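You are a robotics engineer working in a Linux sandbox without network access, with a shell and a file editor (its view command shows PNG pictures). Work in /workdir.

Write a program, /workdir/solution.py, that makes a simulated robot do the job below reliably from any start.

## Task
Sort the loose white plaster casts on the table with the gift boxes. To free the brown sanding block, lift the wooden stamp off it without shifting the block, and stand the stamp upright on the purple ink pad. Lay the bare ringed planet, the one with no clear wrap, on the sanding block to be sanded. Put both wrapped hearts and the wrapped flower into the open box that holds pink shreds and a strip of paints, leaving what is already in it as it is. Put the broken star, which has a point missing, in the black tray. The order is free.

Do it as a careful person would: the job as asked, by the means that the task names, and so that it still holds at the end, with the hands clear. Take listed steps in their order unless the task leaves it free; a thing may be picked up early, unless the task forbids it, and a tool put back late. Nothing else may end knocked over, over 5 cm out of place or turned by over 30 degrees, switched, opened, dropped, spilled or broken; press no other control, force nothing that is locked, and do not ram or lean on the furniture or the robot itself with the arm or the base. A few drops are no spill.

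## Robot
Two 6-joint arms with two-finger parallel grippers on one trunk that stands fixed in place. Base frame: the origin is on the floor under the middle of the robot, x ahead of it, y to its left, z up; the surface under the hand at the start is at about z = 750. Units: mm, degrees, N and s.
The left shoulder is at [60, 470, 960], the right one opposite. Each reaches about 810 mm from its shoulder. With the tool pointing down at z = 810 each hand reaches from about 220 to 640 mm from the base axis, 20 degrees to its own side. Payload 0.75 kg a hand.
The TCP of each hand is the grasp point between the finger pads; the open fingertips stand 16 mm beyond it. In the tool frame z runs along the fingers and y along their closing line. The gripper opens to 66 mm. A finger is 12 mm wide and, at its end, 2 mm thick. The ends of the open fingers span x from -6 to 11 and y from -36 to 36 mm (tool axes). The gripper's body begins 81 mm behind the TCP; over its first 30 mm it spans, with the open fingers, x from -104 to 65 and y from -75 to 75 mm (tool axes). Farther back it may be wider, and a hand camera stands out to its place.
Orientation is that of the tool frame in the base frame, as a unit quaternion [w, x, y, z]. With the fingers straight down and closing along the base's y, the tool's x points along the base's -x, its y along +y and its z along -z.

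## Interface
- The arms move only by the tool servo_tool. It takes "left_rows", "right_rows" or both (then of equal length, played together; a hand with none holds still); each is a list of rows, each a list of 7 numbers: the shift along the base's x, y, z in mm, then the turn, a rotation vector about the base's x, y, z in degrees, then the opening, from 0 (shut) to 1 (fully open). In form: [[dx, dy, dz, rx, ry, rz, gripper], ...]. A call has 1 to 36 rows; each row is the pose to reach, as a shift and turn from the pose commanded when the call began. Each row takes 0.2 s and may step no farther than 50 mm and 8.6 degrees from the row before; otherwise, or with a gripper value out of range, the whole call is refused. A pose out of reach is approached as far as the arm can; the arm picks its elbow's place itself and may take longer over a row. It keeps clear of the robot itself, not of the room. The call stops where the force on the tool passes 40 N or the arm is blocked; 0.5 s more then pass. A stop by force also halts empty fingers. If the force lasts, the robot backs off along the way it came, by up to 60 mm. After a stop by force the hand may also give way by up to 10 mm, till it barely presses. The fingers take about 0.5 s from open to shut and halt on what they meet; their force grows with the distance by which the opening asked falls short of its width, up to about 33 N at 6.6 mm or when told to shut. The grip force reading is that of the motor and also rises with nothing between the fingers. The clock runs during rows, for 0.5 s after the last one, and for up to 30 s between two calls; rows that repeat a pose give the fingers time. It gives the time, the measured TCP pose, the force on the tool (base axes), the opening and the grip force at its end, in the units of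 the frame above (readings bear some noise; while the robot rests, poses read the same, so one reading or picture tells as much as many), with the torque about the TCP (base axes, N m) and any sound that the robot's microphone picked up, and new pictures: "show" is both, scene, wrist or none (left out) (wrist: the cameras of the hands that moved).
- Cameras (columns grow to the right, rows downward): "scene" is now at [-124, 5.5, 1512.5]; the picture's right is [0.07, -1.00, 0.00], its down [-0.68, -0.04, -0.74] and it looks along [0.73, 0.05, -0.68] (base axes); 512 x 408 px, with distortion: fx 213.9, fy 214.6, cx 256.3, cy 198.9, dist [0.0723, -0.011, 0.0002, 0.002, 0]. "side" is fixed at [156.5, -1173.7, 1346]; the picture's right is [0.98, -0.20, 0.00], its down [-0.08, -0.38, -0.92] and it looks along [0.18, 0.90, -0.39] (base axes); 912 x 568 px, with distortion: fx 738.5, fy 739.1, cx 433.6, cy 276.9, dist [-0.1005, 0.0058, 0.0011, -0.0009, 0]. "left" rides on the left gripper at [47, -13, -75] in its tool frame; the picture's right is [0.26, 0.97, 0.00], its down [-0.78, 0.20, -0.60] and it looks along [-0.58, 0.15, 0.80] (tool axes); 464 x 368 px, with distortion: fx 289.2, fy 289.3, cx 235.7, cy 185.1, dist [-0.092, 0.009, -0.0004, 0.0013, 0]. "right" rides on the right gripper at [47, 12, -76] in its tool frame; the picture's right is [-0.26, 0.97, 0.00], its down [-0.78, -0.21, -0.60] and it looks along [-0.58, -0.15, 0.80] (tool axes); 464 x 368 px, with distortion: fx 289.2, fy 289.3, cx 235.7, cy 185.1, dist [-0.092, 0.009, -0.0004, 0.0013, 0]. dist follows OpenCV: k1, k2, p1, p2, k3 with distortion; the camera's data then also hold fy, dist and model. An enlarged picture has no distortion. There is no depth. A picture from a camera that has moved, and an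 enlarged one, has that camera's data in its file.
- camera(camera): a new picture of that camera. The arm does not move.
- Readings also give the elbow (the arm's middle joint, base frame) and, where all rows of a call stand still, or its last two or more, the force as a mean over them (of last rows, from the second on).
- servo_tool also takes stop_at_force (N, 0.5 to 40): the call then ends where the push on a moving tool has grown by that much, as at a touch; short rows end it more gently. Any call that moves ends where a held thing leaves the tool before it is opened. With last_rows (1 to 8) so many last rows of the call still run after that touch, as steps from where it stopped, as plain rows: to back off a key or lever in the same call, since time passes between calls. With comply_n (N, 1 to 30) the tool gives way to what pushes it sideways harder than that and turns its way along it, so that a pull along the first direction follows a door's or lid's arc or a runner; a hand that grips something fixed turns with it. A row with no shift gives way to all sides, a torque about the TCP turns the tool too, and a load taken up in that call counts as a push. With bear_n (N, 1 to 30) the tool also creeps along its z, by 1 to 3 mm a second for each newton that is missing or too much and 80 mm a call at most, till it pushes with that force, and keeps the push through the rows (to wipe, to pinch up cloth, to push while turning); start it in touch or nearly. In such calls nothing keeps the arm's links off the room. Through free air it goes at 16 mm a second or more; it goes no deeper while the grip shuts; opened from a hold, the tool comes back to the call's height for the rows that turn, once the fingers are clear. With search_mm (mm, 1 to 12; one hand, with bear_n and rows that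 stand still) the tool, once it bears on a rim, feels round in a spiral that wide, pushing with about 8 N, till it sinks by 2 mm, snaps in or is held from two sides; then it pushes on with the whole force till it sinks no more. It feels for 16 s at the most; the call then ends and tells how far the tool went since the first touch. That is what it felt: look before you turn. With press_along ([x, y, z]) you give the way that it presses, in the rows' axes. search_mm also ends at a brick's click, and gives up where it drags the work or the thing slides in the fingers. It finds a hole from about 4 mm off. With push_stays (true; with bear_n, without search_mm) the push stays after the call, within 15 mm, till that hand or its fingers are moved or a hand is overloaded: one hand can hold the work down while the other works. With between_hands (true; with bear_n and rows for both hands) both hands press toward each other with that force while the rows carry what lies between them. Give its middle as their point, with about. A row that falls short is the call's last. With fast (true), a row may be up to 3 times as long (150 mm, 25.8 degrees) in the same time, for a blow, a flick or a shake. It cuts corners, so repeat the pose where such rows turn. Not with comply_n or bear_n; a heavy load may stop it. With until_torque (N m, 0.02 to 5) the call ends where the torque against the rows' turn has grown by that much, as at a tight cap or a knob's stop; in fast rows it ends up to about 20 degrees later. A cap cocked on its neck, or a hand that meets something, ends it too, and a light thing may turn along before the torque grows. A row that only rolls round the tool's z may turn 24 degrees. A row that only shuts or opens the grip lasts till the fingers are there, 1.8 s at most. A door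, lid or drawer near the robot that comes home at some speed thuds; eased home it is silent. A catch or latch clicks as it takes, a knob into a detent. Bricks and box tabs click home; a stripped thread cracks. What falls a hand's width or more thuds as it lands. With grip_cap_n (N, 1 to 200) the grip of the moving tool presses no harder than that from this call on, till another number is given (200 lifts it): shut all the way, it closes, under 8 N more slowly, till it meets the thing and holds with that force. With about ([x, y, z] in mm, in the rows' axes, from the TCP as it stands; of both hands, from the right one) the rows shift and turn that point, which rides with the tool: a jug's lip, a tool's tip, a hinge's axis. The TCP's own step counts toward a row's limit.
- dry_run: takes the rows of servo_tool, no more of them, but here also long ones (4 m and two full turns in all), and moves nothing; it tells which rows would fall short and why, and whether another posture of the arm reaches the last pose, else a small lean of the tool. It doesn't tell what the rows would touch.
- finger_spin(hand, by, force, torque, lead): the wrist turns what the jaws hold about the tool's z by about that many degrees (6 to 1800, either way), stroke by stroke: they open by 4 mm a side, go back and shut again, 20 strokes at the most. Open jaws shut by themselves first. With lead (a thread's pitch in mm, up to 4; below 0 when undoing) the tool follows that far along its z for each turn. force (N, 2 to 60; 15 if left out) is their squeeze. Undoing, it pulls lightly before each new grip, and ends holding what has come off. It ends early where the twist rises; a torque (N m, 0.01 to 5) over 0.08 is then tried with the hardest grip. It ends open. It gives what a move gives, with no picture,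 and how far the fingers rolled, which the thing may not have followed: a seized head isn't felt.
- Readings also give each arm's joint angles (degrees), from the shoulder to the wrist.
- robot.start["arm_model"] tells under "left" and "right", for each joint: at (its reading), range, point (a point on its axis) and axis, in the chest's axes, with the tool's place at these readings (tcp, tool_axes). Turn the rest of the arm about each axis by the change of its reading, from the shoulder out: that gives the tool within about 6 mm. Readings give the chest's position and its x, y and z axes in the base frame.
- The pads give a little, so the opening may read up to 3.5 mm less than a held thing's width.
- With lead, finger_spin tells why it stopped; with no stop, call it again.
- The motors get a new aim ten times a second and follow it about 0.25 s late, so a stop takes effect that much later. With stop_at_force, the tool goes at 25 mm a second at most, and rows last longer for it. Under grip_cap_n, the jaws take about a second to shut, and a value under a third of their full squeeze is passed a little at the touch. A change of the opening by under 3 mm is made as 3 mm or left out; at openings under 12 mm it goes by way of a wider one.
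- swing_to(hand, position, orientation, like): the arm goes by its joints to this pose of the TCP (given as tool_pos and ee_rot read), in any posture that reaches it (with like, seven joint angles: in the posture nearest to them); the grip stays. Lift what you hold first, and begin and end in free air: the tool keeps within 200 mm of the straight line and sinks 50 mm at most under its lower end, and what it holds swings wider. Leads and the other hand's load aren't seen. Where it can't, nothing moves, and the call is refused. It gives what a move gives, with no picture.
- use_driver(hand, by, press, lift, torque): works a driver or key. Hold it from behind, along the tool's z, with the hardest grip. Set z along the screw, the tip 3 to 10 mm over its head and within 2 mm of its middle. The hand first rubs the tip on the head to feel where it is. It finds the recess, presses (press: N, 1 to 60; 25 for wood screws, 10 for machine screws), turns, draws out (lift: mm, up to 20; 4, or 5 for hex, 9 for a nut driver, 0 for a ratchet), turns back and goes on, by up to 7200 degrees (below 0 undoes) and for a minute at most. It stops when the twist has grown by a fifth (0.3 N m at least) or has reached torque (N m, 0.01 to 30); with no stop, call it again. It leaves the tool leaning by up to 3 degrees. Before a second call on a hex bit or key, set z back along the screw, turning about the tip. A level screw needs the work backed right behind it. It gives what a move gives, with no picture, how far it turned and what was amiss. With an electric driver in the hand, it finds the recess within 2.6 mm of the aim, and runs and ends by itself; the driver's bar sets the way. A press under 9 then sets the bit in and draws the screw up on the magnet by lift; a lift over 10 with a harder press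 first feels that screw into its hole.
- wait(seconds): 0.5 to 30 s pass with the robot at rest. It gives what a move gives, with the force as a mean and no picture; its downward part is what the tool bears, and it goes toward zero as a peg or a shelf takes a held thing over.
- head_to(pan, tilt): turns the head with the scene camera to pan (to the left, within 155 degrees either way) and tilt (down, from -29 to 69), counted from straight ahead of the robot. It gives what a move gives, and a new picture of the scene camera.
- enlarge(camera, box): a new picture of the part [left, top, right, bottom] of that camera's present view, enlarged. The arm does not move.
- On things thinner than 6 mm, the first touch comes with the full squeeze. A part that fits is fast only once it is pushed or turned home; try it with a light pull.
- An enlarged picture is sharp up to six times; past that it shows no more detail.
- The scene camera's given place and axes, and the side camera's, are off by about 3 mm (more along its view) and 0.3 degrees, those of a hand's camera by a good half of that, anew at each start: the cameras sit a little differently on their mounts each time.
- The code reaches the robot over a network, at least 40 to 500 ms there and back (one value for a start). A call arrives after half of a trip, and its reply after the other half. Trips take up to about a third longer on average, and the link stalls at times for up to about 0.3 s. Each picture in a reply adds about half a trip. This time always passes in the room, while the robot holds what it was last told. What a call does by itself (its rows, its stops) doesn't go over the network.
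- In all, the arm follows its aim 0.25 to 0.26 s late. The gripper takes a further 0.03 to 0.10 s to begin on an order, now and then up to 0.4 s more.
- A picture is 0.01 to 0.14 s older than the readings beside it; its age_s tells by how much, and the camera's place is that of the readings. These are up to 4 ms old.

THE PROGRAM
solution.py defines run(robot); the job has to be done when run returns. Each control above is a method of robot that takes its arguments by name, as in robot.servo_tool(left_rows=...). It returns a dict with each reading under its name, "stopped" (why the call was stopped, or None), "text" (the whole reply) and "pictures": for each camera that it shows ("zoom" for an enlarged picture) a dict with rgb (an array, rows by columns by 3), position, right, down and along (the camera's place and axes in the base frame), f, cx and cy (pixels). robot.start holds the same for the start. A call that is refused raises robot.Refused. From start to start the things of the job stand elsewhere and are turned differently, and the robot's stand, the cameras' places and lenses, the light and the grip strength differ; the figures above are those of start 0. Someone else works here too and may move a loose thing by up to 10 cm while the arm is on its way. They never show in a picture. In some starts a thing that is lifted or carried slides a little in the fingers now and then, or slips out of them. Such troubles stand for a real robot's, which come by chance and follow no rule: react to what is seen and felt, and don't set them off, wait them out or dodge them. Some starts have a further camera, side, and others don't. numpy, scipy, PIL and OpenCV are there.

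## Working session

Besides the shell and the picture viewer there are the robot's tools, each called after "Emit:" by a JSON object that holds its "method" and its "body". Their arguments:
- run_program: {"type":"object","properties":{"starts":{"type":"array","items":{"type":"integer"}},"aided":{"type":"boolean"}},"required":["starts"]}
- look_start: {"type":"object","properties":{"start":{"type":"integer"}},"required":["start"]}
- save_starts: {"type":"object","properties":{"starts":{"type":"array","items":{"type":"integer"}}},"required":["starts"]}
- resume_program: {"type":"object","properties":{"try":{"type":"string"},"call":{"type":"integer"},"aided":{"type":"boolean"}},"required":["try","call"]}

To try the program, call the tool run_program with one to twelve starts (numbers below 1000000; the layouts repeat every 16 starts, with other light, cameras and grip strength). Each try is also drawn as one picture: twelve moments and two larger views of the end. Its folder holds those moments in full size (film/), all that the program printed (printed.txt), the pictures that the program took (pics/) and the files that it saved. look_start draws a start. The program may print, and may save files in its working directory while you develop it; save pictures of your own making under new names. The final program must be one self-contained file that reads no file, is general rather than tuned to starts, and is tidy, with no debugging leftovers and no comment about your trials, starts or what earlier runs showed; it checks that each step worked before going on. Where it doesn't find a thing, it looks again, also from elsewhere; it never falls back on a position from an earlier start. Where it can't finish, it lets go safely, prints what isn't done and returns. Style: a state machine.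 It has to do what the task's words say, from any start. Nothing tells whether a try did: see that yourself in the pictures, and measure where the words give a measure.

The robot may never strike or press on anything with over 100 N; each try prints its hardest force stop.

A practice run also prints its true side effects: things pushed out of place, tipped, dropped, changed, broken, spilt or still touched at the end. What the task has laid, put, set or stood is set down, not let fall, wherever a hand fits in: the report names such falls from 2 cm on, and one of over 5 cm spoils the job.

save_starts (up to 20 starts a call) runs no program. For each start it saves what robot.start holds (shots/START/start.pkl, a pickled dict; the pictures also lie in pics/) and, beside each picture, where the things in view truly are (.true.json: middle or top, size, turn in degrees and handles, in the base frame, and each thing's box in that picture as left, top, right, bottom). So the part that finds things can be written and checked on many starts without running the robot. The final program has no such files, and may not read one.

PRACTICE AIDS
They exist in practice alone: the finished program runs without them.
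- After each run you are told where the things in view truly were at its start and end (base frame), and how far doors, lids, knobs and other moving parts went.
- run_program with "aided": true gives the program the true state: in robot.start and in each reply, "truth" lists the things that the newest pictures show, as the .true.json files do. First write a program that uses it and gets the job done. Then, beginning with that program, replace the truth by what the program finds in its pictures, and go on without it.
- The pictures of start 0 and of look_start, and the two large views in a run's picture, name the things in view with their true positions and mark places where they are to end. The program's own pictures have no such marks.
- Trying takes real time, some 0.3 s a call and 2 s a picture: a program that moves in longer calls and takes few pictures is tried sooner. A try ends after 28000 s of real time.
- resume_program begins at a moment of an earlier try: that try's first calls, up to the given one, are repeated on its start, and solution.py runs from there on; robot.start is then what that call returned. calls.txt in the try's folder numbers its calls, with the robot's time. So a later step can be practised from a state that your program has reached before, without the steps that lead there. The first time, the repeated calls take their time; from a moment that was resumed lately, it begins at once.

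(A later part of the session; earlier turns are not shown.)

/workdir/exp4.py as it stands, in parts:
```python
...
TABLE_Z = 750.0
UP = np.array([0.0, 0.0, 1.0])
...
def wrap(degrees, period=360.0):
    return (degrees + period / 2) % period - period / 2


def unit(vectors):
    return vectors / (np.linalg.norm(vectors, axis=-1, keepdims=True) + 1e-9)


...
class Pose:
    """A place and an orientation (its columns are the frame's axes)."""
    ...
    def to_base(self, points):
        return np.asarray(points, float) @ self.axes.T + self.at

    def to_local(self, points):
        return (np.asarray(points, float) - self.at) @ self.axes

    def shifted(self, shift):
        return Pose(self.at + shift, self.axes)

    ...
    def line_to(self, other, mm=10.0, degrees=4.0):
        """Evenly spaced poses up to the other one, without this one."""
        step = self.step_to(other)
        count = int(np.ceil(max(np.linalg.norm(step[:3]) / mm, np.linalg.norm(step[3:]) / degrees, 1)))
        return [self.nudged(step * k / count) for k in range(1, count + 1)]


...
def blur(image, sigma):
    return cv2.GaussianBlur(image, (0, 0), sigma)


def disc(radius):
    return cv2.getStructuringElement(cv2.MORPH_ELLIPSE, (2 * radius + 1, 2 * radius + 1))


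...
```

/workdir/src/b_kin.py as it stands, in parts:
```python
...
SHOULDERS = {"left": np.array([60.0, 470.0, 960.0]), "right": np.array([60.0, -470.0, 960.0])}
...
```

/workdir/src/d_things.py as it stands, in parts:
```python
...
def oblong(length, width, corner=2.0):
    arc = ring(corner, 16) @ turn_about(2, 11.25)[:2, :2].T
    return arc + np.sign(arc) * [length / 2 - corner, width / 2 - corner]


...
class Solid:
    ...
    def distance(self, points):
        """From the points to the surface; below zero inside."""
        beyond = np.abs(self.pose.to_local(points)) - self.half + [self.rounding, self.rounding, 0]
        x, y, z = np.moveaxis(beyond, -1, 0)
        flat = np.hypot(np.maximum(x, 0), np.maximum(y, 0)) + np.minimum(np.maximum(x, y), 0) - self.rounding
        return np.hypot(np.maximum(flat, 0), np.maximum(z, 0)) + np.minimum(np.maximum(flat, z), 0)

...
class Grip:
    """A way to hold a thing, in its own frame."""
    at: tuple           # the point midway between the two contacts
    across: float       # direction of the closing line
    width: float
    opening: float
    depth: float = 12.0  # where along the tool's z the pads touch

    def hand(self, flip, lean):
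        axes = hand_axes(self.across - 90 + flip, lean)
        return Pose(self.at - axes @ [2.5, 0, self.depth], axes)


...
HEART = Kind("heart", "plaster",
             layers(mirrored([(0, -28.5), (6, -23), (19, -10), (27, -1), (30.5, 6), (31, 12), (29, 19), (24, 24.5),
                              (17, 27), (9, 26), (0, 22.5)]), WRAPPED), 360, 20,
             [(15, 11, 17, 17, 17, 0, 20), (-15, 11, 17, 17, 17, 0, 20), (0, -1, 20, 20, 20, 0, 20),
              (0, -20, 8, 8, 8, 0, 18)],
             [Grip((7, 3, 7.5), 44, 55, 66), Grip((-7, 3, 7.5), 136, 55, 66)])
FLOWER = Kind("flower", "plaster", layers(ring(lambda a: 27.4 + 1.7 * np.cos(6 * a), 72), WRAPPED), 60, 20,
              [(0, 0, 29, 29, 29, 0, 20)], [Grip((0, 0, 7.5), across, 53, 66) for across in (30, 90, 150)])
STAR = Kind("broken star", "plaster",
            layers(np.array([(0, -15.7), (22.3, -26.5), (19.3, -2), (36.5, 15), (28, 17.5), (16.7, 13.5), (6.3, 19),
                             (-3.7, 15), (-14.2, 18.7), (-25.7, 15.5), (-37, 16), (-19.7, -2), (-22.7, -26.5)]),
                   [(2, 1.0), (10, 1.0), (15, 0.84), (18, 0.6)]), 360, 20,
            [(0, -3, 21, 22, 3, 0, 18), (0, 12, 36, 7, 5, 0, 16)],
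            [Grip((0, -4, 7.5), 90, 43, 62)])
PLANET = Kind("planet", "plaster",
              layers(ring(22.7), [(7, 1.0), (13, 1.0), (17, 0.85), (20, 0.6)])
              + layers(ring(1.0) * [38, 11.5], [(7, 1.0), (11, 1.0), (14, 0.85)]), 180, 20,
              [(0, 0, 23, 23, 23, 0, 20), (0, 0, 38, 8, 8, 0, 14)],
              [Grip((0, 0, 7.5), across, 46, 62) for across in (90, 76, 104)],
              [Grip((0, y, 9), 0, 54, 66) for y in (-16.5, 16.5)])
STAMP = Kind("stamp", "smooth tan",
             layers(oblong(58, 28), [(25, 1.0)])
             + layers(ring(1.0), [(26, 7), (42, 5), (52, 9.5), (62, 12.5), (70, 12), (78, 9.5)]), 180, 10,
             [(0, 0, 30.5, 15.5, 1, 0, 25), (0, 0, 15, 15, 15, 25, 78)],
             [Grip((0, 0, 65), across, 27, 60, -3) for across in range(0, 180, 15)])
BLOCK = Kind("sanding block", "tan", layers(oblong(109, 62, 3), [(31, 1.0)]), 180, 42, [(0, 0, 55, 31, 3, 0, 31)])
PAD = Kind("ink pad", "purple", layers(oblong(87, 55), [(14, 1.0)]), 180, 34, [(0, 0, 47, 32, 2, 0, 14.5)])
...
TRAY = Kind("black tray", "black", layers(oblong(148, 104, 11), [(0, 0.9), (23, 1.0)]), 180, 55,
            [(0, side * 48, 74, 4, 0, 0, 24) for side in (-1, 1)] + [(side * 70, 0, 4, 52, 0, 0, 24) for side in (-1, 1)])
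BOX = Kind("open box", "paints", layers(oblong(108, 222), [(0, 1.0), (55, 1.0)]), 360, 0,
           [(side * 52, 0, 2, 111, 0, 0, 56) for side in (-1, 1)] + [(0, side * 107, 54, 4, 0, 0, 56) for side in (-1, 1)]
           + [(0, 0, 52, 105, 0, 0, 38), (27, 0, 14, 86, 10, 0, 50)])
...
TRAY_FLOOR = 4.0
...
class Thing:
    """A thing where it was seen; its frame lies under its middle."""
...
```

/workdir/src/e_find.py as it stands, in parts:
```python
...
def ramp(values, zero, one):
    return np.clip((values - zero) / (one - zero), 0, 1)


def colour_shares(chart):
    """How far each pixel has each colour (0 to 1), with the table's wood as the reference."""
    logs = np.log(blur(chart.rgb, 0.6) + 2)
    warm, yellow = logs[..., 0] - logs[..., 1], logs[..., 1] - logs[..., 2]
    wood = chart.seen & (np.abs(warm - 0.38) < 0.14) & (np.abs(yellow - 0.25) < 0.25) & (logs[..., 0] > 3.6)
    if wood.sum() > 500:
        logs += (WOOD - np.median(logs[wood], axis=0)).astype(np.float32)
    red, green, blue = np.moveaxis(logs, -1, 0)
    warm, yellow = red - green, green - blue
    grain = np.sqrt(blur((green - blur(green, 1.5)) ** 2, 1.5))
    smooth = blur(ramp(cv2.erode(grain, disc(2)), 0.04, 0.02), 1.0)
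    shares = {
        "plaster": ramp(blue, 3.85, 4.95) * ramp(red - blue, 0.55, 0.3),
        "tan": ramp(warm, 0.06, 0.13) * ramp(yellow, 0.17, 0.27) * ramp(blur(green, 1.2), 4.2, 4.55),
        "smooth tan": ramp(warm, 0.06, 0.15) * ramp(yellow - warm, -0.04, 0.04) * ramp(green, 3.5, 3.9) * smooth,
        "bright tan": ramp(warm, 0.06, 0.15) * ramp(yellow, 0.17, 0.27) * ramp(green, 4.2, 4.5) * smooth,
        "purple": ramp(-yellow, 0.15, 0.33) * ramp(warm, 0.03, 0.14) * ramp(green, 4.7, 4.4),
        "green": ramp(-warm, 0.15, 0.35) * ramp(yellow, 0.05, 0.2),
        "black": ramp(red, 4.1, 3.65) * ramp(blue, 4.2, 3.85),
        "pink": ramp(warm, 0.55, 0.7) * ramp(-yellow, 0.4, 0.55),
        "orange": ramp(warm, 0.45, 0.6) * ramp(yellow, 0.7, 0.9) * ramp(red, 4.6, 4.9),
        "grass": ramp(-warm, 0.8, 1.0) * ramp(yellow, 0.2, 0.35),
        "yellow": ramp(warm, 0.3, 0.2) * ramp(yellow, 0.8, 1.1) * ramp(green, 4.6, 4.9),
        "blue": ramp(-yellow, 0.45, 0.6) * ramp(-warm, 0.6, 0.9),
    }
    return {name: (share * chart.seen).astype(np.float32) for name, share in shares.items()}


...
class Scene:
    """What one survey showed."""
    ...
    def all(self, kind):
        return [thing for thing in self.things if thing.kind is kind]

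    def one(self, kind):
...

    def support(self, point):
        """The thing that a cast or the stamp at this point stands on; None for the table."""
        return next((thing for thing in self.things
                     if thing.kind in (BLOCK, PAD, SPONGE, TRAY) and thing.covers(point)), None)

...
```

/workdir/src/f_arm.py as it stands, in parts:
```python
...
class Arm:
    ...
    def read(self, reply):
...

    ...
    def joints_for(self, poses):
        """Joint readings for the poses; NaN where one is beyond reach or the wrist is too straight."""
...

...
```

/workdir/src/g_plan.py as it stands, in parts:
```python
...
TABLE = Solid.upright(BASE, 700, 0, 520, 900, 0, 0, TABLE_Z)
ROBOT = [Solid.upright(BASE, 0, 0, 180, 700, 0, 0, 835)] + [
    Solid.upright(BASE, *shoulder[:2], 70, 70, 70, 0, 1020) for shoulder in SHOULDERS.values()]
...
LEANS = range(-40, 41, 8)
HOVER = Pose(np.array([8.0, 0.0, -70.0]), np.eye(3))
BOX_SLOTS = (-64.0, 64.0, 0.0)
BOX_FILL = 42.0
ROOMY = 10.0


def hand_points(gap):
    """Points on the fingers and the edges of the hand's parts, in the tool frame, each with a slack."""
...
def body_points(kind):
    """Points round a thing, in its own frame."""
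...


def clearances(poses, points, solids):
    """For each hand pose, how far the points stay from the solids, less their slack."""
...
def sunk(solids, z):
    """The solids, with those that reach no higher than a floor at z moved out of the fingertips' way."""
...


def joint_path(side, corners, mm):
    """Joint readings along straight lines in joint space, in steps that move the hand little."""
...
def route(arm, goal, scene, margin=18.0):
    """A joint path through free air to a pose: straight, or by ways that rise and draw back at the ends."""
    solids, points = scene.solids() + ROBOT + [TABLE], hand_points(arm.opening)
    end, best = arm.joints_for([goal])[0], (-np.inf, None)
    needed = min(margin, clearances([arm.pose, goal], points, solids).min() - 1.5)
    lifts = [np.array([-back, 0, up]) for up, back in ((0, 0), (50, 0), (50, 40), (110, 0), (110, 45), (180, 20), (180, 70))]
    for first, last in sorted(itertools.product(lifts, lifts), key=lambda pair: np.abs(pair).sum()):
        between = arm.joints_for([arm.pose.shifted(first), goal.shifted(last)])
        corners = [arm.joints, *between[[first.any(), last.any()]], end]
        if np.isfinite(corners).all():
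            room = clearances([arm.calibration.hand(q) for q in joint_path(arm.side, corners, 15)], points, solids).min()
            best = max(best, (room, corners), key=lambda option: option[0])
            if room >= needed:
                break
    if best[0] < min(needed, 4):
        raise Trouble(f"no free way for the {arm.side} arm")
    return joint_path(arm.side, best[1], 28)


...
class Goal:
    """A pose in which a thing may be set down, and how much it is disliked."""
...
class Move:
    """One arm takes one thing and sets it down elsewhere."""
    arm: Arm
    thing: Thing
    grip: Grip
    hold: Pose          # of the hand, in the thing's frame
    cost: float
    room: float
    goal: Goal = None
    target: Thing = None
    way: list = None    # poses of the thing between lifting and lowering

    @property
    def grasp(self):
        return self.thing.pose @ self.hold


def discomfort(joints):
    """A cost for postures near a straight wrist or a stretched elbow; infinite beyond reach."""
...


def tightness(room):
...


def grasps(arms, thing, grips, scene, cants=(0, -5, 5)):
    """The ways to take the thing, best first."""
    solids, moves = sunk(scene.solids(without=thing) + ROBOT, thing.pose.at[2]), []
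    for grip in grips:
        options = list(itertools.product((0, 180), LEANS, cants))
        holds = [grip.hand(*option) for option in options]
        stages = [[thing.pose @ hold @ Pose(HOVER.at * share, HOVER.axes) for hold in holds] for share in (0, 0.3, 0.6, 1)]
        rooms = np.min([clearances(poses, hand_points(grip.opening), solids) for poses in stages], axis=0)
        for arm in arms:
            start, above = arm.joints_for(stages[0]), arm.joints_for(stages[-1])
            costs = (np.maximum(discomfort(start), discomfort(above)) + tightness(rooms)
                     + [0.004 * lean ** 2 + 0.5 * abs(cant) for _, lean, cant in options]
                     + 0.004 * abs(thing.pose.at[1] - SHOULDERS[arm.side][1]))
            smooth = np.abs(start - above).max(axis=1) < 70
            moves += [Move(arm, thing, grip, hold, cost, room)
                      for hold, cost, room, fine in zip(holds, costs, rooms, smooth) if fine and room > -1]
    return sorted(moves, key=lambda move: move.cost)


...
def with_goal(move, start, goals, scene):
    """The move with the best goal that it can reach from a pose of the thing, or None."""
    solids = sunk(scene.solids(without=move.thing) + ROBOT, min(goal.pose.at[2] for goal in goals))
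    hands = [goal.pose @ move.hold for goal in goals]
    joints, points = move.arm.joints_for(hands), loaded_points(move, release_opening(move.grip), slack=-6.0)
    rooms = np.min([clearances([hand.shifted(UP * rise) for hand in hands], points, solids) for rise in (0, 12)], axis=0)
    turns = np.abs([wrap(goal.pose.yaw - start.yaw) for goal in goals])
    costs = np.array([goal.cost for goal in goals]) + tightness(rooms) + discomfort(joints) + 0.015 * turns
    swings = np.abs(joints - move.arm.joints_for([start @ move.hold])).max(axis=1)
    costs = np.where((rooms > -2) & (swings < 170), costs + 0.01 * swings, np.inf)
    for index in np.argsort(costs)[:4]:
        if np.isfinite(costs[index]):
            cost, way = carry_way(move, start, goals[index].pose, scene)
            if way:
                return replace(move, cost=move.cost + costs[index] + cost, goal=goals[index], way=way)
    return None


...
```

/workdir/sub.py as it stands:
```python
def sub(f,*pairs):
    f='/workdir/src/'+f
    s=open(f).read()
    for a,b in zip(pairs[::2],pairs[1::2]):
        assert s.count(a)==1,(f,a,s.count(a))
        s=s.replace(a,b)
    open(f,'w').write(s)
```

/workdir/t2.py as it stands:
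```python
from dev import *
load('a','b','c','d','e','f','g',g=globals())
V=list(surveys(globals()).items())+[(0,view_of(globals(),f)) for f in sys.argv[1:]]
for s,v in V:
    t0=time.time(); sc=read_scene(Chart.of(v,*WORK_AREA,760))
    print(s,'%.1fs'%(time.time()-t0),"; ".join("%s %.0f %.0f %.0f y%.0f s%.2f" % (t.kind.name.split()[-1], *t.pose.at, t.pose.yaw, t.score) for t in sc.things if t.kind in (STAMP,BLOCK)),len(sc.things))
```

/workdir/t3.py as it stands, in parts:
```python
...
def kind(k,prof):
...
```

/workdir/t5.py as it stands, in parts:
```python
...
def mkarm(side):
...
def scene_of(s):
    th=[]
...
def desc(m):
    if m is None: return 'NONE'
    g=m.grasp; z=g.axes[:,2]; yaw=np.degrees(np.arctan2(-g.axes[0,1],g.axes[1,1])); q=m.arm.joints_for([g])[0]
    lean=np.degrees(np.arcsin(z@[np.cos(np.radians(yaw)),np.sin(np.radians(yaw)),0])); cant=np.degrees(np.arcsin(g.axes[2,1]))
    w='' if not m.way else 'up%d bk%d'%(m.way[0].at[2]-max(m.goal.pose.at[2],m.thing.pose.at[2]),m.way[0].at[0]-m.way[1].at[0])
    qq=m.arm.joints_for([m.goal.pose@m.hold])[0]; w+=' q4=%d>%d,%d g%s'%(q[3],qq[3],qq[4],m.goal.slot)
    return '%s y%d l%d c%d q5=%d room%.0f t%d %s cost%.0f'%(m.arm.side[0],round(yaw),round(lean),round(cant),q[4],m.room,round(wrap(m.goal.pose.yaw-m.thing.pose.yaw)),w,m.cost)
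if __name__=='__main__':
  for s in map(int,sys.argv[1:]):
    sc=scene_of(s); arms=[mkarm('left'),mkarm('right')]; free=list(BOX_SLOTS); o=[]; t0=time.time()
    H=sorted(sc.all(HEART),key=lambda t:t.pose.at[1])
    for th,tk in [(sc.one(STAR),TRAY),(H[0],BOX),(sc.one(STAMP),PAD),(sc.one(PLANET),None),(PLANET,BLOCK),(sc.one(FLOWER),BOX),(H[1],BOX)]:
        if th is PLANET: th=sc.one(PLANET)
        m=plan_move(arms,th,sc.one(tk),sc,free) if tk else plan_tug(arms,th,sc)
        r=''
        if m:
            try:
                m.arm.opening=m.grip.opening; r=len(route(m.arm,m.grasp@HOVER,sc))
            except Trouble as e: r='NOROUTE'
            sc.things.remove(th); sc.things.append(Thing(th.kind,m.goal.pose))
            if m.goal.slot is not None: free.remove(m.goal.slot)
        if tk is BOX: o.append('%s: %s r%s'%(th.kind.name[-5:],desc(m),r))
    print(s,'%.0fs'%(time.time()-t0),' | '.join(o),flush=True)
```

View /workdir/v/a.png

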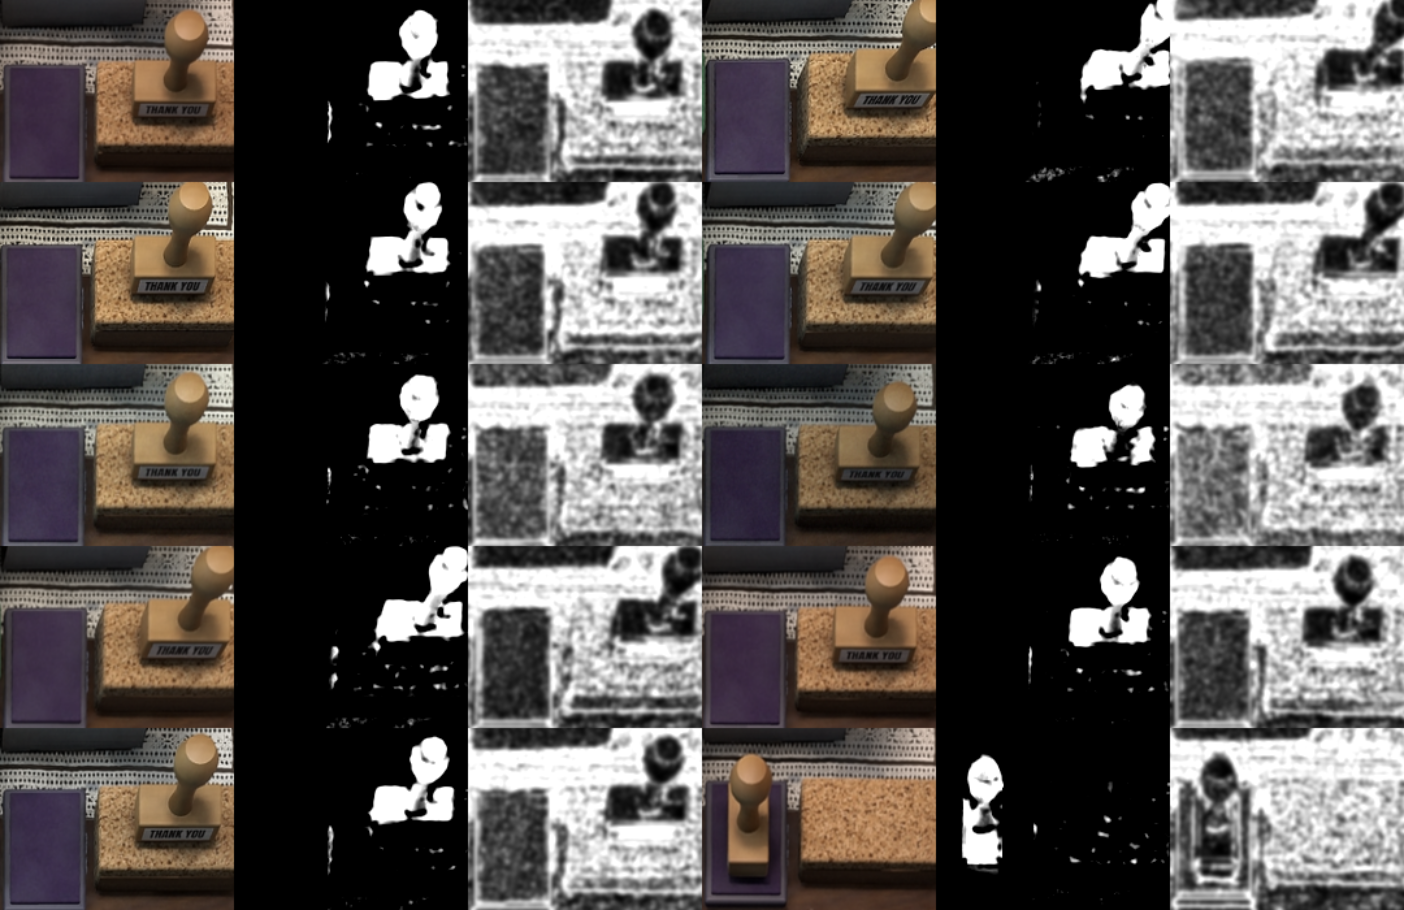

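```bash
cd /workdir; python3 - <<'EOF'
from sub import sub
sub('e_find.py','''    grain = np.sqrt(blur((green - blur(green, 1.5)) ** 2, 1.5))
    smooth = blur(ramp(cv2.erode(grain, disc(2)), 0.04, 0.02), 1.0)
''','''    smooth = ramp(blur(np.minimum(np.abs(green - cv2.medianBlur(green, 5)), 0.05), 1.6), 0.025, 0.015)
''')
sub('d_things.py','oblong(58, 28), [(25','oblong(59, 29), [(25','[(26, 7), (42, 5), (52, 9.5), (62, 12.5), (70, 12), (78, 9.5)]','[(26, 7), (42, 5.5), (52, 10.5), (62, 13.5), (70, 12.5), (78, 9.3)]')
s=open('src/g_plan.py').read()
a=s.index('def grasps(')
s=s[:a]+'''def grasps(arms, thing, grips, scene):
    """The ways to take the thing, best first."""
    solids, moves = sunk(scene.solids(without=thing) + ROBOT, thing.pose.at[2]), []
    options = list(itertools.product((0, 180), LEANS))
    for grip in grips:
        holds = [grip.hand(*option) for option in options]
        stages = [[thing.pose @ hold @ hover(share) for hold in holds] for share in (0, 0.3, 0.6, 1)]
        rooms = np.min([clearances(poses, hand_points(grip.opening), solids) for poses in stages], axis=0)
        for arm in arms:
            start, above = arm.joints_for(stages[0]), arm.joints_for(stages[-1])
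            costs = (np.maximum(discomfort(start), discomfort(above)) + tightness(rooms) + grip.cost
                     + [0.004 * lean ** 2 for _, lean in options] + 0.004 * abs(thing.pose.at[1] - SHOULDERS[arm.side][1]))
            smooth = np.abs(start - above).max(axis=1) < 70
            moves += [Move(arm, thing, grip, hold, cost, room)
                      for hold, cost, room, fine in zip(holds, costs, rooms, smooth) if fine and room > -1]
    return sorted(moves, key=lambda move: move.cost)


def loaded_points(move, opening, slack=0.0):
    body = move.hold.to_local(body_points(move.thing.kind))
    return np.r_[hand_points(opening), np.c_[body, np.full(len(body), slack)]]


def carry_ways(start, goal):
    """Level ways for a thing, lowest and straightest first: (cost, its poses from lifted to above the goal)."""
    ways = []
    for rise, back, turns_first in itertools.product((16, 24, 34, 48, 70, 100), (0, 12, 24, 40), (False, True)):
        level = max(start.at[2], goal.at[2]) + rise
        way = [end.shifted([-x, 0, level - end.at[2]]) for end, x in ((start, 0), (start, back), (goal, back), (goal, 0))]
        if turns_first:
            way[1] = Pose(way[1].at, goal.axes)
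        ways.append((0.12 * rise + 0.16 * back + 0.3 * turns_first, way))
    return sorted(ways, key=lambda option: option[0])


def carry_way(move, start, goal, scene):
    """The best way on which the hand and the held thing stay clear: (cost, poses of the thing)."""
    solids, points = scene.solids(without=move.thing) + ROBOT + [TABLE], loaded_points(move, move.grip.width)
    at_ends = clearances([start @ move.hold, goal @ move.hold], points, sunk(solids, max(start.at[2], goal.at[2]))).min()
    best = (np.inf, None)
    for cost, way in carry_ways(start, goal):
        if cost > best[0]:
            break
        hands = [pose @ move.hold for a, b in zip(way, way[1:]) for pose in [a, *a.line_to(b, 12, 6)]]
        joints = move.arm.joints_for([pose @ move.hold for pose in start.line_to(way[0])] + hands
                                     + [pose @ move.hold for pose in way[-1].line_to(goal)])
        if np.abs(np.diff(joints, axis=0)).max() < 35:
            room = clearances(hands, points, solids).min()
            if room > min(at_ends - 2, 1):
                best = min(best, (cost + tightness(room) + discomfort(joints).max(), way), key=lambda option: option[0])
    return best


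def with_goal(move, goals, scene):
    """The move with the best of the goals that it can reach, or None."""
    start = move.thing.pose
    solids = sunk(scene.solids(without=move.thing) + ROBOT, min(goal.pose.at[2] for goal in goals))
    joints = move.arm.joints_for([goal.pose @ move.hold for goal in goals])
    swings = np.abs(joints - move.arm.joints_for([move.grasp])).max(axis=1)
    costs = discomfort(joints) + 0.01 * swings + [goal.cost + 0.015 * abs(wrap(goal.pose.yaw - start.yaw)) for goal in goals]
    goals, costs = [goal for goal, swing in zip(goals, swings) if swing < 170], costs[swings < 170]
    if not goals:
        return None
    points, hands = loaded_points(move, move.grip.width + RELEASE, slack=-6.0), [goal.pose @ move.hold for goal in goals]
    rooms = np.min([clearances([hand.shifted(UP * rise) for hand in hands], points, solids) for rise in (0, 12)], axis=0)
    costs += tightness(rooms)
    best = None
    for index in [index for index in np.argsort(costs) if rooms[index] > -2][:3]:
        cost, way = carry_way(move, start, goals[index].pose, scene)
        if way:
            return replace(move, cost=move.cost + costs[index] + cost, goal=goals[index], way=way)
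    return best


def goals_at(target, thing, free_slots):
    """Where the thing may be set down on or in its target."""
    yaws = thing.pose.yaw + np.arange(-150, 151, 10)
    if target.kind is BOX:
        slots = [slot for slot in free_slots if slot] or free_slots or BOX_SLOTS
        side = target.pose.to_local(thing.pose.at)[1]
        return [Goal(Pose.level(*target.pose.to_base([x, slot + y, BOX_FILL]), yaw),
                     0.1 * abs(x + 15) + 0.3 * abs(y) + 0.02 * abs(slot - side), slot)
                for slot in slots for x in (-15, -10) for y in (-3, 0, 3) for yaw in yaws]
    z = TABLE_Z + (TRAY_FLOOR if target.kind is TRAY else target.kind.height)
    half, goals = np.abs(target.kind.slices[0][:, :2]).max(axis=0), []
    for yaw in yaws:
        pose = Pose.level(*target.pose.at[:2], z, yaw)
        reach = np.abs(target.pose.to_local(pose.to_base(body_points(thing.kind)))[:, :2]).max(axis=0)
        goals.append(Goal(pose, (0.2 if thing.kind is PLANET else 0.7) * np.maximum(reach + 8 - half, 0).max()))
    return goals


def plan_move(arms, thing, goals, scene):
    """The best way to bring the thing to one of the goals, or None."""
    moves, best = grasps(arms, thing, thing.kind.grips, scene), None
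    for count, move in enumerate(moves[:40]):
        if best and (move.cost > min(moves[0].cost + 10, best.cost) or count > 14):
            break
        whole = with_goal(move, goals, scene)
        if whole and (best is None or whole.cost < best.cost):
            best = whole
    return best


def ease_at(arms, thing, pose, scene):
    """The cost of the best grasp if the thing lay in that pose."""
    moved = replace(thing, pose=pose)
    return min((move.cost for move in grasps(arms, moved, thing.kind.grips, scene.replaced(thing, moved))), default=np.inf)


def plan_push(arms, thing, scene):
    """A short push with the parted fingers that frees a thing from its neighbour, or None."""
    plans, solids = [], sunk(scene.solids(without=thing) + ROBOT, thing.pose.at[2])
    for fork in thing.kind.forks:
        heading = -unit(thing.pose.axes @ [*fork.at[:2], 0])
        for move, length in itertools.product(grasps(arms, thing, [fork], scene)[:2], (22, 30)):
            end = thing.pose.shifted(heading * length)
            hands = [pose @ move.hold for pose in thing.pose.line_to(end, 6)]
            rooms = clearances(hands, loaded_points(move, fork.width), solids)
            if rooms.min() > -1 and rooms[-1] > 4 and np.isfinite(move.arm.joints_for(hands)).all():
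                plans.append(replace(move, cost=move.cost + ease_at(arms, thing, end, scene) + 0.05 * length, goal=Goal(end)))
    return min((move for move in plans if np.isfinite(move.cost)), key=lambda move: move.cost, default=None)


def plan_shift(arms, thing, scene):
    """A short carry to a spot on the table from which the thing is easier to take, or None."""
    x, y, _ = scene.one(BOX).pose.at
    solids, goals = scene.solids(without=thing), []
    for by, turn in itertools.product((-90, -45, 0, 45, 90), (-60, -30, 0, 30, 60)):
        pose = Pose.level(x + 15, np.clip(thing.pose.at[1] + by, y - 680, y + 300), TABLE_Z, thing.pose.yaw + turn)
        if min(solid.distance(pose.at + 10 * UP) for solid in solids) > 55:
            goals.append(Goal(pose, 2 * ease_at(arms, thing, pose, scene) + 0.02 * abs(by)))
    goals = [goal for goal in goals if goal.cost < 30]
    return plan_move(arms, thing, goals, scene) if goals else None


def plan_errand(arms, thing, target, scene, free_slots):
    """The next move toward the target: the whole way if there is room, else one that makes room."""
    move = plan_move(arms, thing, goals_at(target, thing, free_slots), scene)
    move = move and replace(move, target=target)
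    if move and move.room >= 3 and move.cost < AWKWARD:
        return move
    return plan_push(arms, thing, scene) or plan_shift(arms, thing, scene) or move
'''
s=s.replace('''    best = None
    for index in [index''','''    for index in [index''').replace('''way=way)
    return best
''','''way=way)
    return None
''')
s=s.replace('''HOVER = Pose(np.array([8.0, 0.0, -70.0]), np.eye(3))
BOX_SLOTS = (-64.0, 64.0, 0.0)
BOX_FILL = 42.0
ROOMY = 10.0
''','''BOX_SLOTS = (-63.0, 63.0, 0.0)
BOX_FILL = 40.0
RELEASE = 6.0
ROOMY = 9.0
AWKWARD = 45.0


def hover(share=1.0):
    """The hand's pose, relative to a grasp, at this share of the way from which its camera sees the thing."""
    return Pose(np.array([8.0, 0.0, -70.0]) * share, np.eye(3))
''').replace('way: list = None    # poses of the thing between lifting and lowering','way: list = None    # poses of the thing between lifting and lowering; None for a push')
s=s.replace('return joint_path(arm.side, best[1], 28)','return joint_path(arm.side, best[1], 34)')
open('src/g_plan.py','w').write(s)
sub('d_things.py','''    depth: float = 12.0  # where along the tool's z the pads touch
''','''    depth: float = 12.0  # where along the tool's z the pads touch
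    cost: float = 0.0
''')
sub('e_find.py','''    def support(self, point):''','''    def replaced(self, thing, new):
        return Scene(self.stacks, [new if other is thing else other for other in self.things])

    def support(self, point):''')
EOF
python3 t2.py runs/007_start0/survey00.pkl runs/007_start0/survey18.pkl runs/008_start1/survey00.pkl
python3 - <<'EOF'
s=open('/workdir/t5.py').read()
a=s.index("if __name__")
s=s[:a].replace("w='' if not m.way","w='PUSH' if not m.way").replace("l%d c%d q5","l%d q5").replace("round(cant),","")+'''if __name__=='__main__':
  for s in map(int,sys.argv[1:]):
    sc=scene_of(s); arms=[mkarm('left'),mkarm('right')]; free=list(BOX_SLOTS); o=[]; t0=time.time()
    H=sorted(sc.all(HEART),key=lambda t:t.pose.at[1])
    for th,tk in [(sc.one(STAR),TRAY),(H[0],BOX),(sc.one(STAMP),PAD),(sc.one(PLANET),BLOCK),(sc.one(FLOWER),BOX),(H[1],BOX)]:
      for k in range(3):
        t1=time.time(); m=plan_errand(arms,th,sc.one(tk),sc,free); r=''
        if m:
            try:
                m.arm.opening=m.grip.opening; r=len(route(m.arm,m.grasp@hover(),sc))
            except Trouble as e: r='NOROUTE'
            new=Thing(th.kind,m.goal.pose); sc=sc.replaced(th,new); th=new
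            if m.goal.slot is not None: free.remove(m.goal.slot)
        if tk is BOX or not m or r=='NOROUTE' or os.environ.get('ALL'): o.append('%s: %s%s r%s %.0fs'%(th.kind.name[-5:],'' if not m or m.target else 'PRE ',desc(m),r,time.time()-t1))
        if not m or m.target: break
    print(s,'%.0fs'%(time.time()-t0),' | '.join(o),flush=True)
'''
open('/workdir/t5.py','w').write(s)
EOF
ALL=1 python3 t5.py 0 1 & python3 t5.py 5 7 12 13 15 > v/o.txt; wait; cat v/o.txt
```

```text
0 2.7s block 361 -119 750 y90 s0.91; stamp 360 -118 781 y-86 s0.69 10
13 2.7s block 412 -162 750 y-90 s0.80; stamp 409 -162 781 y-94 s0.61 11
16 3.7s block 360 -127 750 y90 s0.90; stamp 358 -126 781 y-90 s0.66 11
17 2.8s block 418 -271 750 y90 s0.78; stamp 416 -270 781 y-91 s0.58 11
18 3.2s block 359 -172 750 y-90 s0.89; stamp 357 -172 781 y-91 s0.61 11
19 2.7s block 413 -322 750 y-90 s0.77; stamp 412 -322 781 y-90 s0.58 11
20 2.8s block 410 -269 750 y90 s0.77; stamp 407 -268 781 y89 s0.56 11
22 3.4s block 310 -165 750 y-90 s0.76; stamp 309 -164 781 y-85 s0.59 10
23 2.4s block 403 -271 750 y-90 s0.83; stamp 400 -269 781 y88 s0.61 11
0 3.9s block 360 -119 750 y90 s0.90; stamp 361 -118 781 y-85 s0.62 11
0 2.7s block 360 -120 750 y90 s0.96; stamp 352 -26 764 y1 s0.73 7
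0 2.6s block 410 -266 750 y-90 s0.80; stamp 409 -266 781 y-85 s0.44 11
0 13s  star: r y80 l-8 q5=35 room51 t30 up34 bk0 q4=-11>-9,55 gNone cost6 r16 1s | heart: l y-136 l-24 q5=73 room14 t-20 up24 bk24 q4=23>43,34 g63.0 cost31 r30 4s | stamp: r y45 l8 q5=49 room24 t-90 up16 bk0 q4=0>-8,72 gNone cost6 r17 0s | lanet: PRE r y90 l24 q5=29 room3 t0 PUSH q4=44>46,29 gNone cost14 r23 0s | lanet: r y0 l8 q5=32 room8 t70 up16 bk0 q4=-9>4,43 gNone cost6 r14 1s | lower: l y43 l32 q5=21 room14 t-50 up34 bk24 q4=120>61,29 g-63.0 cost34 r27 3s | heart: l y145 l-8 q5=19 room9 t-20 up34 bk40 q4=-10>-3,32 g0.0 cost42 r29 3s
1 11s  star: r y51 l0 q5=34 room40 t-10 up34 bk0 q4=0>0,52 gNone cost5 r10 1s | heart: r y44 l24 q5=24 room8 t-70 up24 bk24 q4=-2>-24,74 g-63.0 cost38 r17 1s | stamp: r y45 l8 q5=44 room24 t-90 up16 bk0 q4=3>-9,57 gNone cost5 r11 0s | lanet: PRE r y-90 l-24 q5=38 room3 t0 PUSH q4=40>39,39 gNone cost12 r20 0s | lanet: r y166 l16 q5=57 room9 t-90 up16 bk0 q4=7>22,34 gNone cost6 r31 1s | lower: l y-125 l-24 q5=34 room23 t-40 up24 bk0 q4=45>33,45 g63.0 cost17 r28 3s | heart: PRE l y139 l-40 q5=25 room19 t0 up16 bk0 q4=-166>-152,27 gNone cost19 r37 1s | heart: l y-133 l-16 q5=37 room13 t0 up34 bk24 q4=27>16,65 g0.0 cost37 r28 4s
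5 13s heart: r y-136 l-16 q5=29 room6 t-10 up24 bk24 q4=-7>-11,69 g63.0 cost34 r43 2s | lower: l y76 l16 q5=33 room15 t-80 up34 bk12 q4=27>18,51 g-63.0 cost23 r23 5s | heart: PRE l y133 l-16 q5=10 room0 t-30 up16 bk12 q4=-13>-42,18 gNone cost79 rNOROUTE 1s | heart: l y-165 l-8 q5=23 room17 t10 up34 bk24 q4=17>10,52 g0.0 cost37 r35 2s
7 11s heart: r y44 l24 q5=24 room8 t-70 up24 bk24 q4=-2>-24,74 g-63.0 cost38 r17 1s | lower: l y-56 l16 q5=22 room9 t70 up24 bk0 q4=-25>20,45 g63.0 cost23 r15 2s | heart: PRE l y-44 l40 q5=20 room22 t0 up16 bk0 q4=-147>-131,29 gNone cost20 r41 2s | heart: l y-136 l-8 q5=35 room14 t-10 up34 bk40 q4=13>9,61 g0.0 cost34 r28 4s
12 14s heart: r y-136 l-24 q5=23 room14 t-70 up24 bk24 q4=-18>-23,83 g-63.0 cost37 r44 2s | lower: l y-117 l-16 q5=28 room10 t-40 up24 bk0 q4=34>24,42 g63.0 cost16 r26 4s | heart: PRE l y-55 l32 q5=22 room8 t0 up16 bk0 q4=-134>-122,25 gNone cost18 r26 2s | heart: l y37 l16 q5=24 room9 t20 up34 bk24 q4=40>15,59 g0.0 cost38 r18 3s
13 11s heart: r y-136 l-24 q5=35 room14 t0 up24 bk24 q4=-7>-10,52 g-63.0 cost36 r43 1s | lower: l y-112 l-16 q5=33 room10 t-50 up24 bk0 q4=29>24,36 g63.0 cost15 r23 4s | heart: PRE l y-44 l40 q5=28 room22 t0 up16 bk0 q4=-124>-104,34 gNone cost14 r33 1s | heart: l y-136 l-8 q5=29 room14 t-70 up34 bk24 q4=13>4,39 g0.0 cost35 r28 3s
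15 11s heart: r y-136 l-24 q5=35 room14 t0 up24 bk24 q4=-7>-10,52 g-63.0 cost36 r43 1s | lower: l y-149 l0 q5=33 room9 t-30 up24 bk24 q4=0>0,46 g63.0 cost17 r30 3s | heart: PRE l y-44 l40 q5=28 room22 t0 up16 bk0 q4=-124>-104,34 gNone cost14 r33 1s | heart: l y-136 l-8 q5=29 room14 t-70 up34 bk24 q4=13>4,39 g0.0 cost35 r28 3s
```

```bash
cd /workdir; ls; wc -l src/*; cat src/a_base.py src/b_kin.py
```

```text
V13.pkl
an1.py
an2.py
an3.py
an4.py
an5.py
an6.py
build.py
cal.pkl
dev.py
devlib.py
exp1.py
exp2.py
exp3.py
exp4.py
m1.py
m2.py
m3.py
mont.py
pics
reg0.py
runs
shots
solution.py
src
start0
sub.py
t1.py
t10.py
t11.py
t12.py
t2.py
t3.py
t4.py
t5.py
t6.py
t7.py
t8.py
t9.py
tab.py
v
x1.py
  158 src/a_base.py
   51 src/b_kin.py
   72 src/c_survey.py
  157 src/d_things.py
  207 src/e_find.py
  199 src/f_arm.py
  268 src/g_plan.py
  169 src/h_job.py
   55 src/z_debug.py
 1336 total
"""Sorts plaster casts on a table with two soft, roughly calibrated arms.

The head camera maps the table and finds the things by their outlines. Each
hand learns where it truly is by matching its own pictures to that map. Every
grasp and carry is planned against a model of the hand and of what stands
around it. A state machine (class Job) runs the steps and checks each of them.

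Units are mm and degrees, in the robot's base frame unless noted.
"""
import itertools
from dataclasses import dataclass, field, replace

import cv2
import numpy as np
from scipy.spatial.transform import Rotation

TABLE_Z = 750.0
UP = np.array([0.0, 0.0, 1.0])


# --------------------------------------------------------------------------
# Geometry
# --------------------------------------------------------------------------

def turn_about(axis, degrees):
    """Rotation matrices about the x (0), y (1) or z (2) axis."""
    angle = np.radians(degrees)
    i, j = (axis + 1) % 3, (axis + 2) % 3
    out = np.zeros(np.shape(angle) + (3, 3))
    out[..., axis, axis] = 1.0
    out[..., i, i] = out[..., j, j] = np.cos(angle)
    out[..., j, i] = np.sin(angle)
    out[..., i, j] = -np.sin(angle)
    return out


def from_vector(degrees):
    return Rotation.from_rotvec(degrees, degrees=True).as_matrix()


def to_vector(matrix):
    return Rotation.from_matrix(matrix).as_rotvec(degrees=True)


def wrap(degrees, period=360.0):
    return (degrees + period / 2) % period - period / 2


def unit(vectors):
    return vectors / (np.linalg.norm(vectors, axis=-1, keepdims=True) + 1e-9)


@dataclass(frozen=True)
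class Pose:
    """A place and an orientation (its columns are the frame's axes)."""
    at: np.ndarray
    axes: np.ndarray

    @staticmethod
    def level(x, y, z, yaw):
        return Pose(np.array([x, y, z], float), turn_about(2, yaw))

    @property
    def yaw(self):
        return float(np.degrees(np.arctan2(self.axes[1, 0], self.axes[0, 0])))

    def __matmul__(self, other):
        return Pose(self.at + self.axes @ other.at, self.axes @ other.axes)

    def inverse(self):
        return Pose(-self.axes.T @ self.at, self.axes.T)

    def to_base(self, points):
        return np.asarray(points, float) @ self.axes.T + self.at

    def to_local(self, points):
        return (np.asarray(points, float) - self.at) @ self.axes

    def shifted(self, shift):
        return Pose(self.at + shift, self.axes)

    def nudged(self, step):
        """Shifted by step[:3] and turned by the rotation vector step[3:]."""
        return Pose(self.at + step[:3], from_vector(step[3:]) @ self.axes)

    def step_to(self, other):
        return np.r_[other.at - self.at, to_vector(other.axes @ self.axes.T)]

    def line_to(self, other, mm=10.0, degrees=4.0):
        """Evenly spaced poses up to the other one, without this one."""
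        step = self.step_to(other)
        count = int(np.ceil(max(np.linalg.norm(step[:3]) / mm, np.linalg.norm(step[3:]) / degrees, 1)))
        return [self.nudged(step * k / count) for k in range(1, count + 1)]


@dataclass(frozen=True)
class View:
    """A picture with its camera; the pose's axes are right, down and along."""
    rgb: np.ndarray
    pose: Pose
    focal: np.ndarray
    centre: np.ndarray
    dist: np.ndarray

    @staticmethod
    def of(picture):
        axes = np.stack([picture["right"], picture["down"], picture["along"]], axis=1)
        return View(picture["rgb"],
                    Pose(np.array(picture["position"], float), Rotation.from_matrix(axes).as_matrix()),
                    np.array([picture["f"], picture.get("fy", picture["f"])]),
                    np.array([picture["cx"], picture["cy"]]),
                    np.array(picture.get("dist", np.zeros(5)), float))

    def project(self, points):
        """Pixels of points; those far outside the field of view get -9999."""
        local = self.pose.to_local(points)
        depth = np.maximum(local[..., 2], 1e-3)
        x, y = local[..., 0] / depth, local[..., 1] / depth
        r2 = x * x + y * y
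        k1, k2, p1, p2 = self.dist[:4]
        scale = 1 + k1 * r2 + k2 * r2 * r2
        bent = np.stack([x * scale + 2 * p1 * x * y + p2 * (r2 + 2 * x * x),
                         y * scale + p1 * (r2 + 2 * y * y) + 2 * p2 * x * y], axis=-1)
        return np.where(r2[..., None] < 2.5, bent * self.focal + self.centre, -9999.0)

    def shows(self, pixels, border=2):
        height, width = self.rgb.shape[:2]
        return ((pixels >= border) & (pixels < [width - border, height - border])).all(axis=-1)

    def on_plane(self, pixels, z):
        """Where the rays through the pixels meet the level plane at height z."""
        matrix = np.array([[self.focal[0], 0, self.centre[0]], [0, self.focal[1], self.centre[1]], [0, 0, 1]])
        flat = cv2.undistortPoints(np.asarray(pixels, float).reshape(-1, 1, 2), matrix, self.dist)[:, 0]
        rays = np.c_[flat, np.ones(len(flat))] @ self.pose.axes.T
        points = self.pose.at + rays * ((z - self.pose.at[2]) / rays[:, 2:])
        return points.reshape(np.shape(pixels)[:-1] + (3,))


def sample(image, pixels):
    """The image's values at an array of pixels, interpolated."""
    flat = np.asarray(pixels, np.float32).reshape(-1, 2)
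    grid = np.pad(flat, ((0, -len(flat) % 512), (0, 0))).reshape(-1, 512, 2)
    values = cv2.remap(image, grid, None, cv2.INTER_LINEAR, borderMode=cv2.BORDER_REPLICATE)
    return values.reshape((-1,) + image.shape[2:])[:len(flat)].reshape(np.shape(pixels)[:-1] + image.shape[2:])


def blur(image, sigma):
    return cv2.GaussianBlur(image, (0, 0), sigma)


def disc(radius):
    return cv2.getStructuringElement(cv2.MORPH_ELLIPSE, (2 * radius + 1, 2 * radius + 1))


class Trouble(Exception):
    """A step didn't go as planned; the job looks again and tries anew."""


# --------------------------------------------------------------------------
# Arm kinematics: waist, shoulder, elbow, forearm roll, wrist pitch, hand spin
# --------------------------------------------------------------------------

UPPER_ARM, ELBOW_BEND, FOREARM, WRIST_TO_TCP = 305.85, 11.22, 300.0, 200.0
SHOULDERS = {"left": np.array([60.0, 470.0, 960.0]), "right": np.array([60.0, -470.0, 960.0])}
JOINT_LOW = np.array([-175.0, -104.0, 2.0, -175.0, -105.0, -175.0])
JOINT_HIGH = np.array([175.0, 70.0, 178.0, 175.0, 126.0, 175.0])
WRIST_TO_TOOL = turn_about(1, 90.0)


def chain(side, joints):
    """Elbow, wrist, TCP and tool axes for an array of joint angles."""
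    q = np.asarray(joints, float)
    waist = turn_about(2, q[..., 0])
    elbow = SHOULDERS[side] + (waist @ turn_about(1, q[..., 1] + ELBOW_BEND))[..., 2] * UPPER_ARM
    forearm = waist @ turn_about(1, q[..., 1] + q[..., 2] - 90.0)
    wrist = elbow + forearm[..., 0] * FOREARM
    axes = forearm @ turn_about(0, q[..., 3]) @ turn_about(1, q[..., 4]) @ turn_about(0, q[..., 5]) @ WRIST_TO_TOOL
    return elbow, wrist, wrist + axes[..., 2] * WRIST_TO_TCP, axes


def forward(side, joints):
    return Pose(*chain(side, joints)[2:])


def inverse(side, at, axes):
    """Joint angles (elbow up, wrist bent down) for arrays of poses; NaN beyond reach."""
    wrist = at - axes[..., 2] * WRIST_TO_TCP - SHOULDERS[side]
    waist = np.degrees(np.arctan2(wrist[..., 1], wrist[..., 0]))
    out, height = np.hypot(wrist[..., 0], wrist[..., 1]), wrist[..., 2]
    span = np.hypot(out, height)
    cosine = (UPPER_ARM ** 2 + span ** 2 - FOREARM ** 2) / (2 * UPPER_ARM * span)
    rise = np.arctan2(height, out) + np.arccos(np.where(np.abs(cosine) < 1, cosine, np.nan))
    slope = np.degrees(np.arctan2(height - UPPER_ARM * np.sin(rise), out - UPPER_ARM * np.cos(rise)))
    shoulder = 90.0 - np.degrees(rise) - ELBOW_BEND
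    rest = np.swapaxes(turn_about(2, waist) @ turn_about(1, -slope), -1, -2) @ axes @ WRIST_TO_TOOL.T
    return np.stack([waist, shoulder, 90.0 - slope - shoulder,
                     np.degrees(np.arctan2(rest[..., 1, 0], -rest[..., 2, 0])),
                     np.degrees(np.arccos(np.clip(rest[..., 0, 0], -1, 1))),
                     np.degrees(np.arctan2(rest[..., 0, 1], rest[..., 0, 2]))], axis=-1)


def hand_axes(yaw, lean=0.0):
    """Tool axes: fingers down, leaned about their closing line, then turned.

    At yaw 0 the fingers close along y and a positive lean tips the hand toward the robot.
    """
    return turn_about(2, yaw) @ turn_about(1, 180.0 - lean)
```

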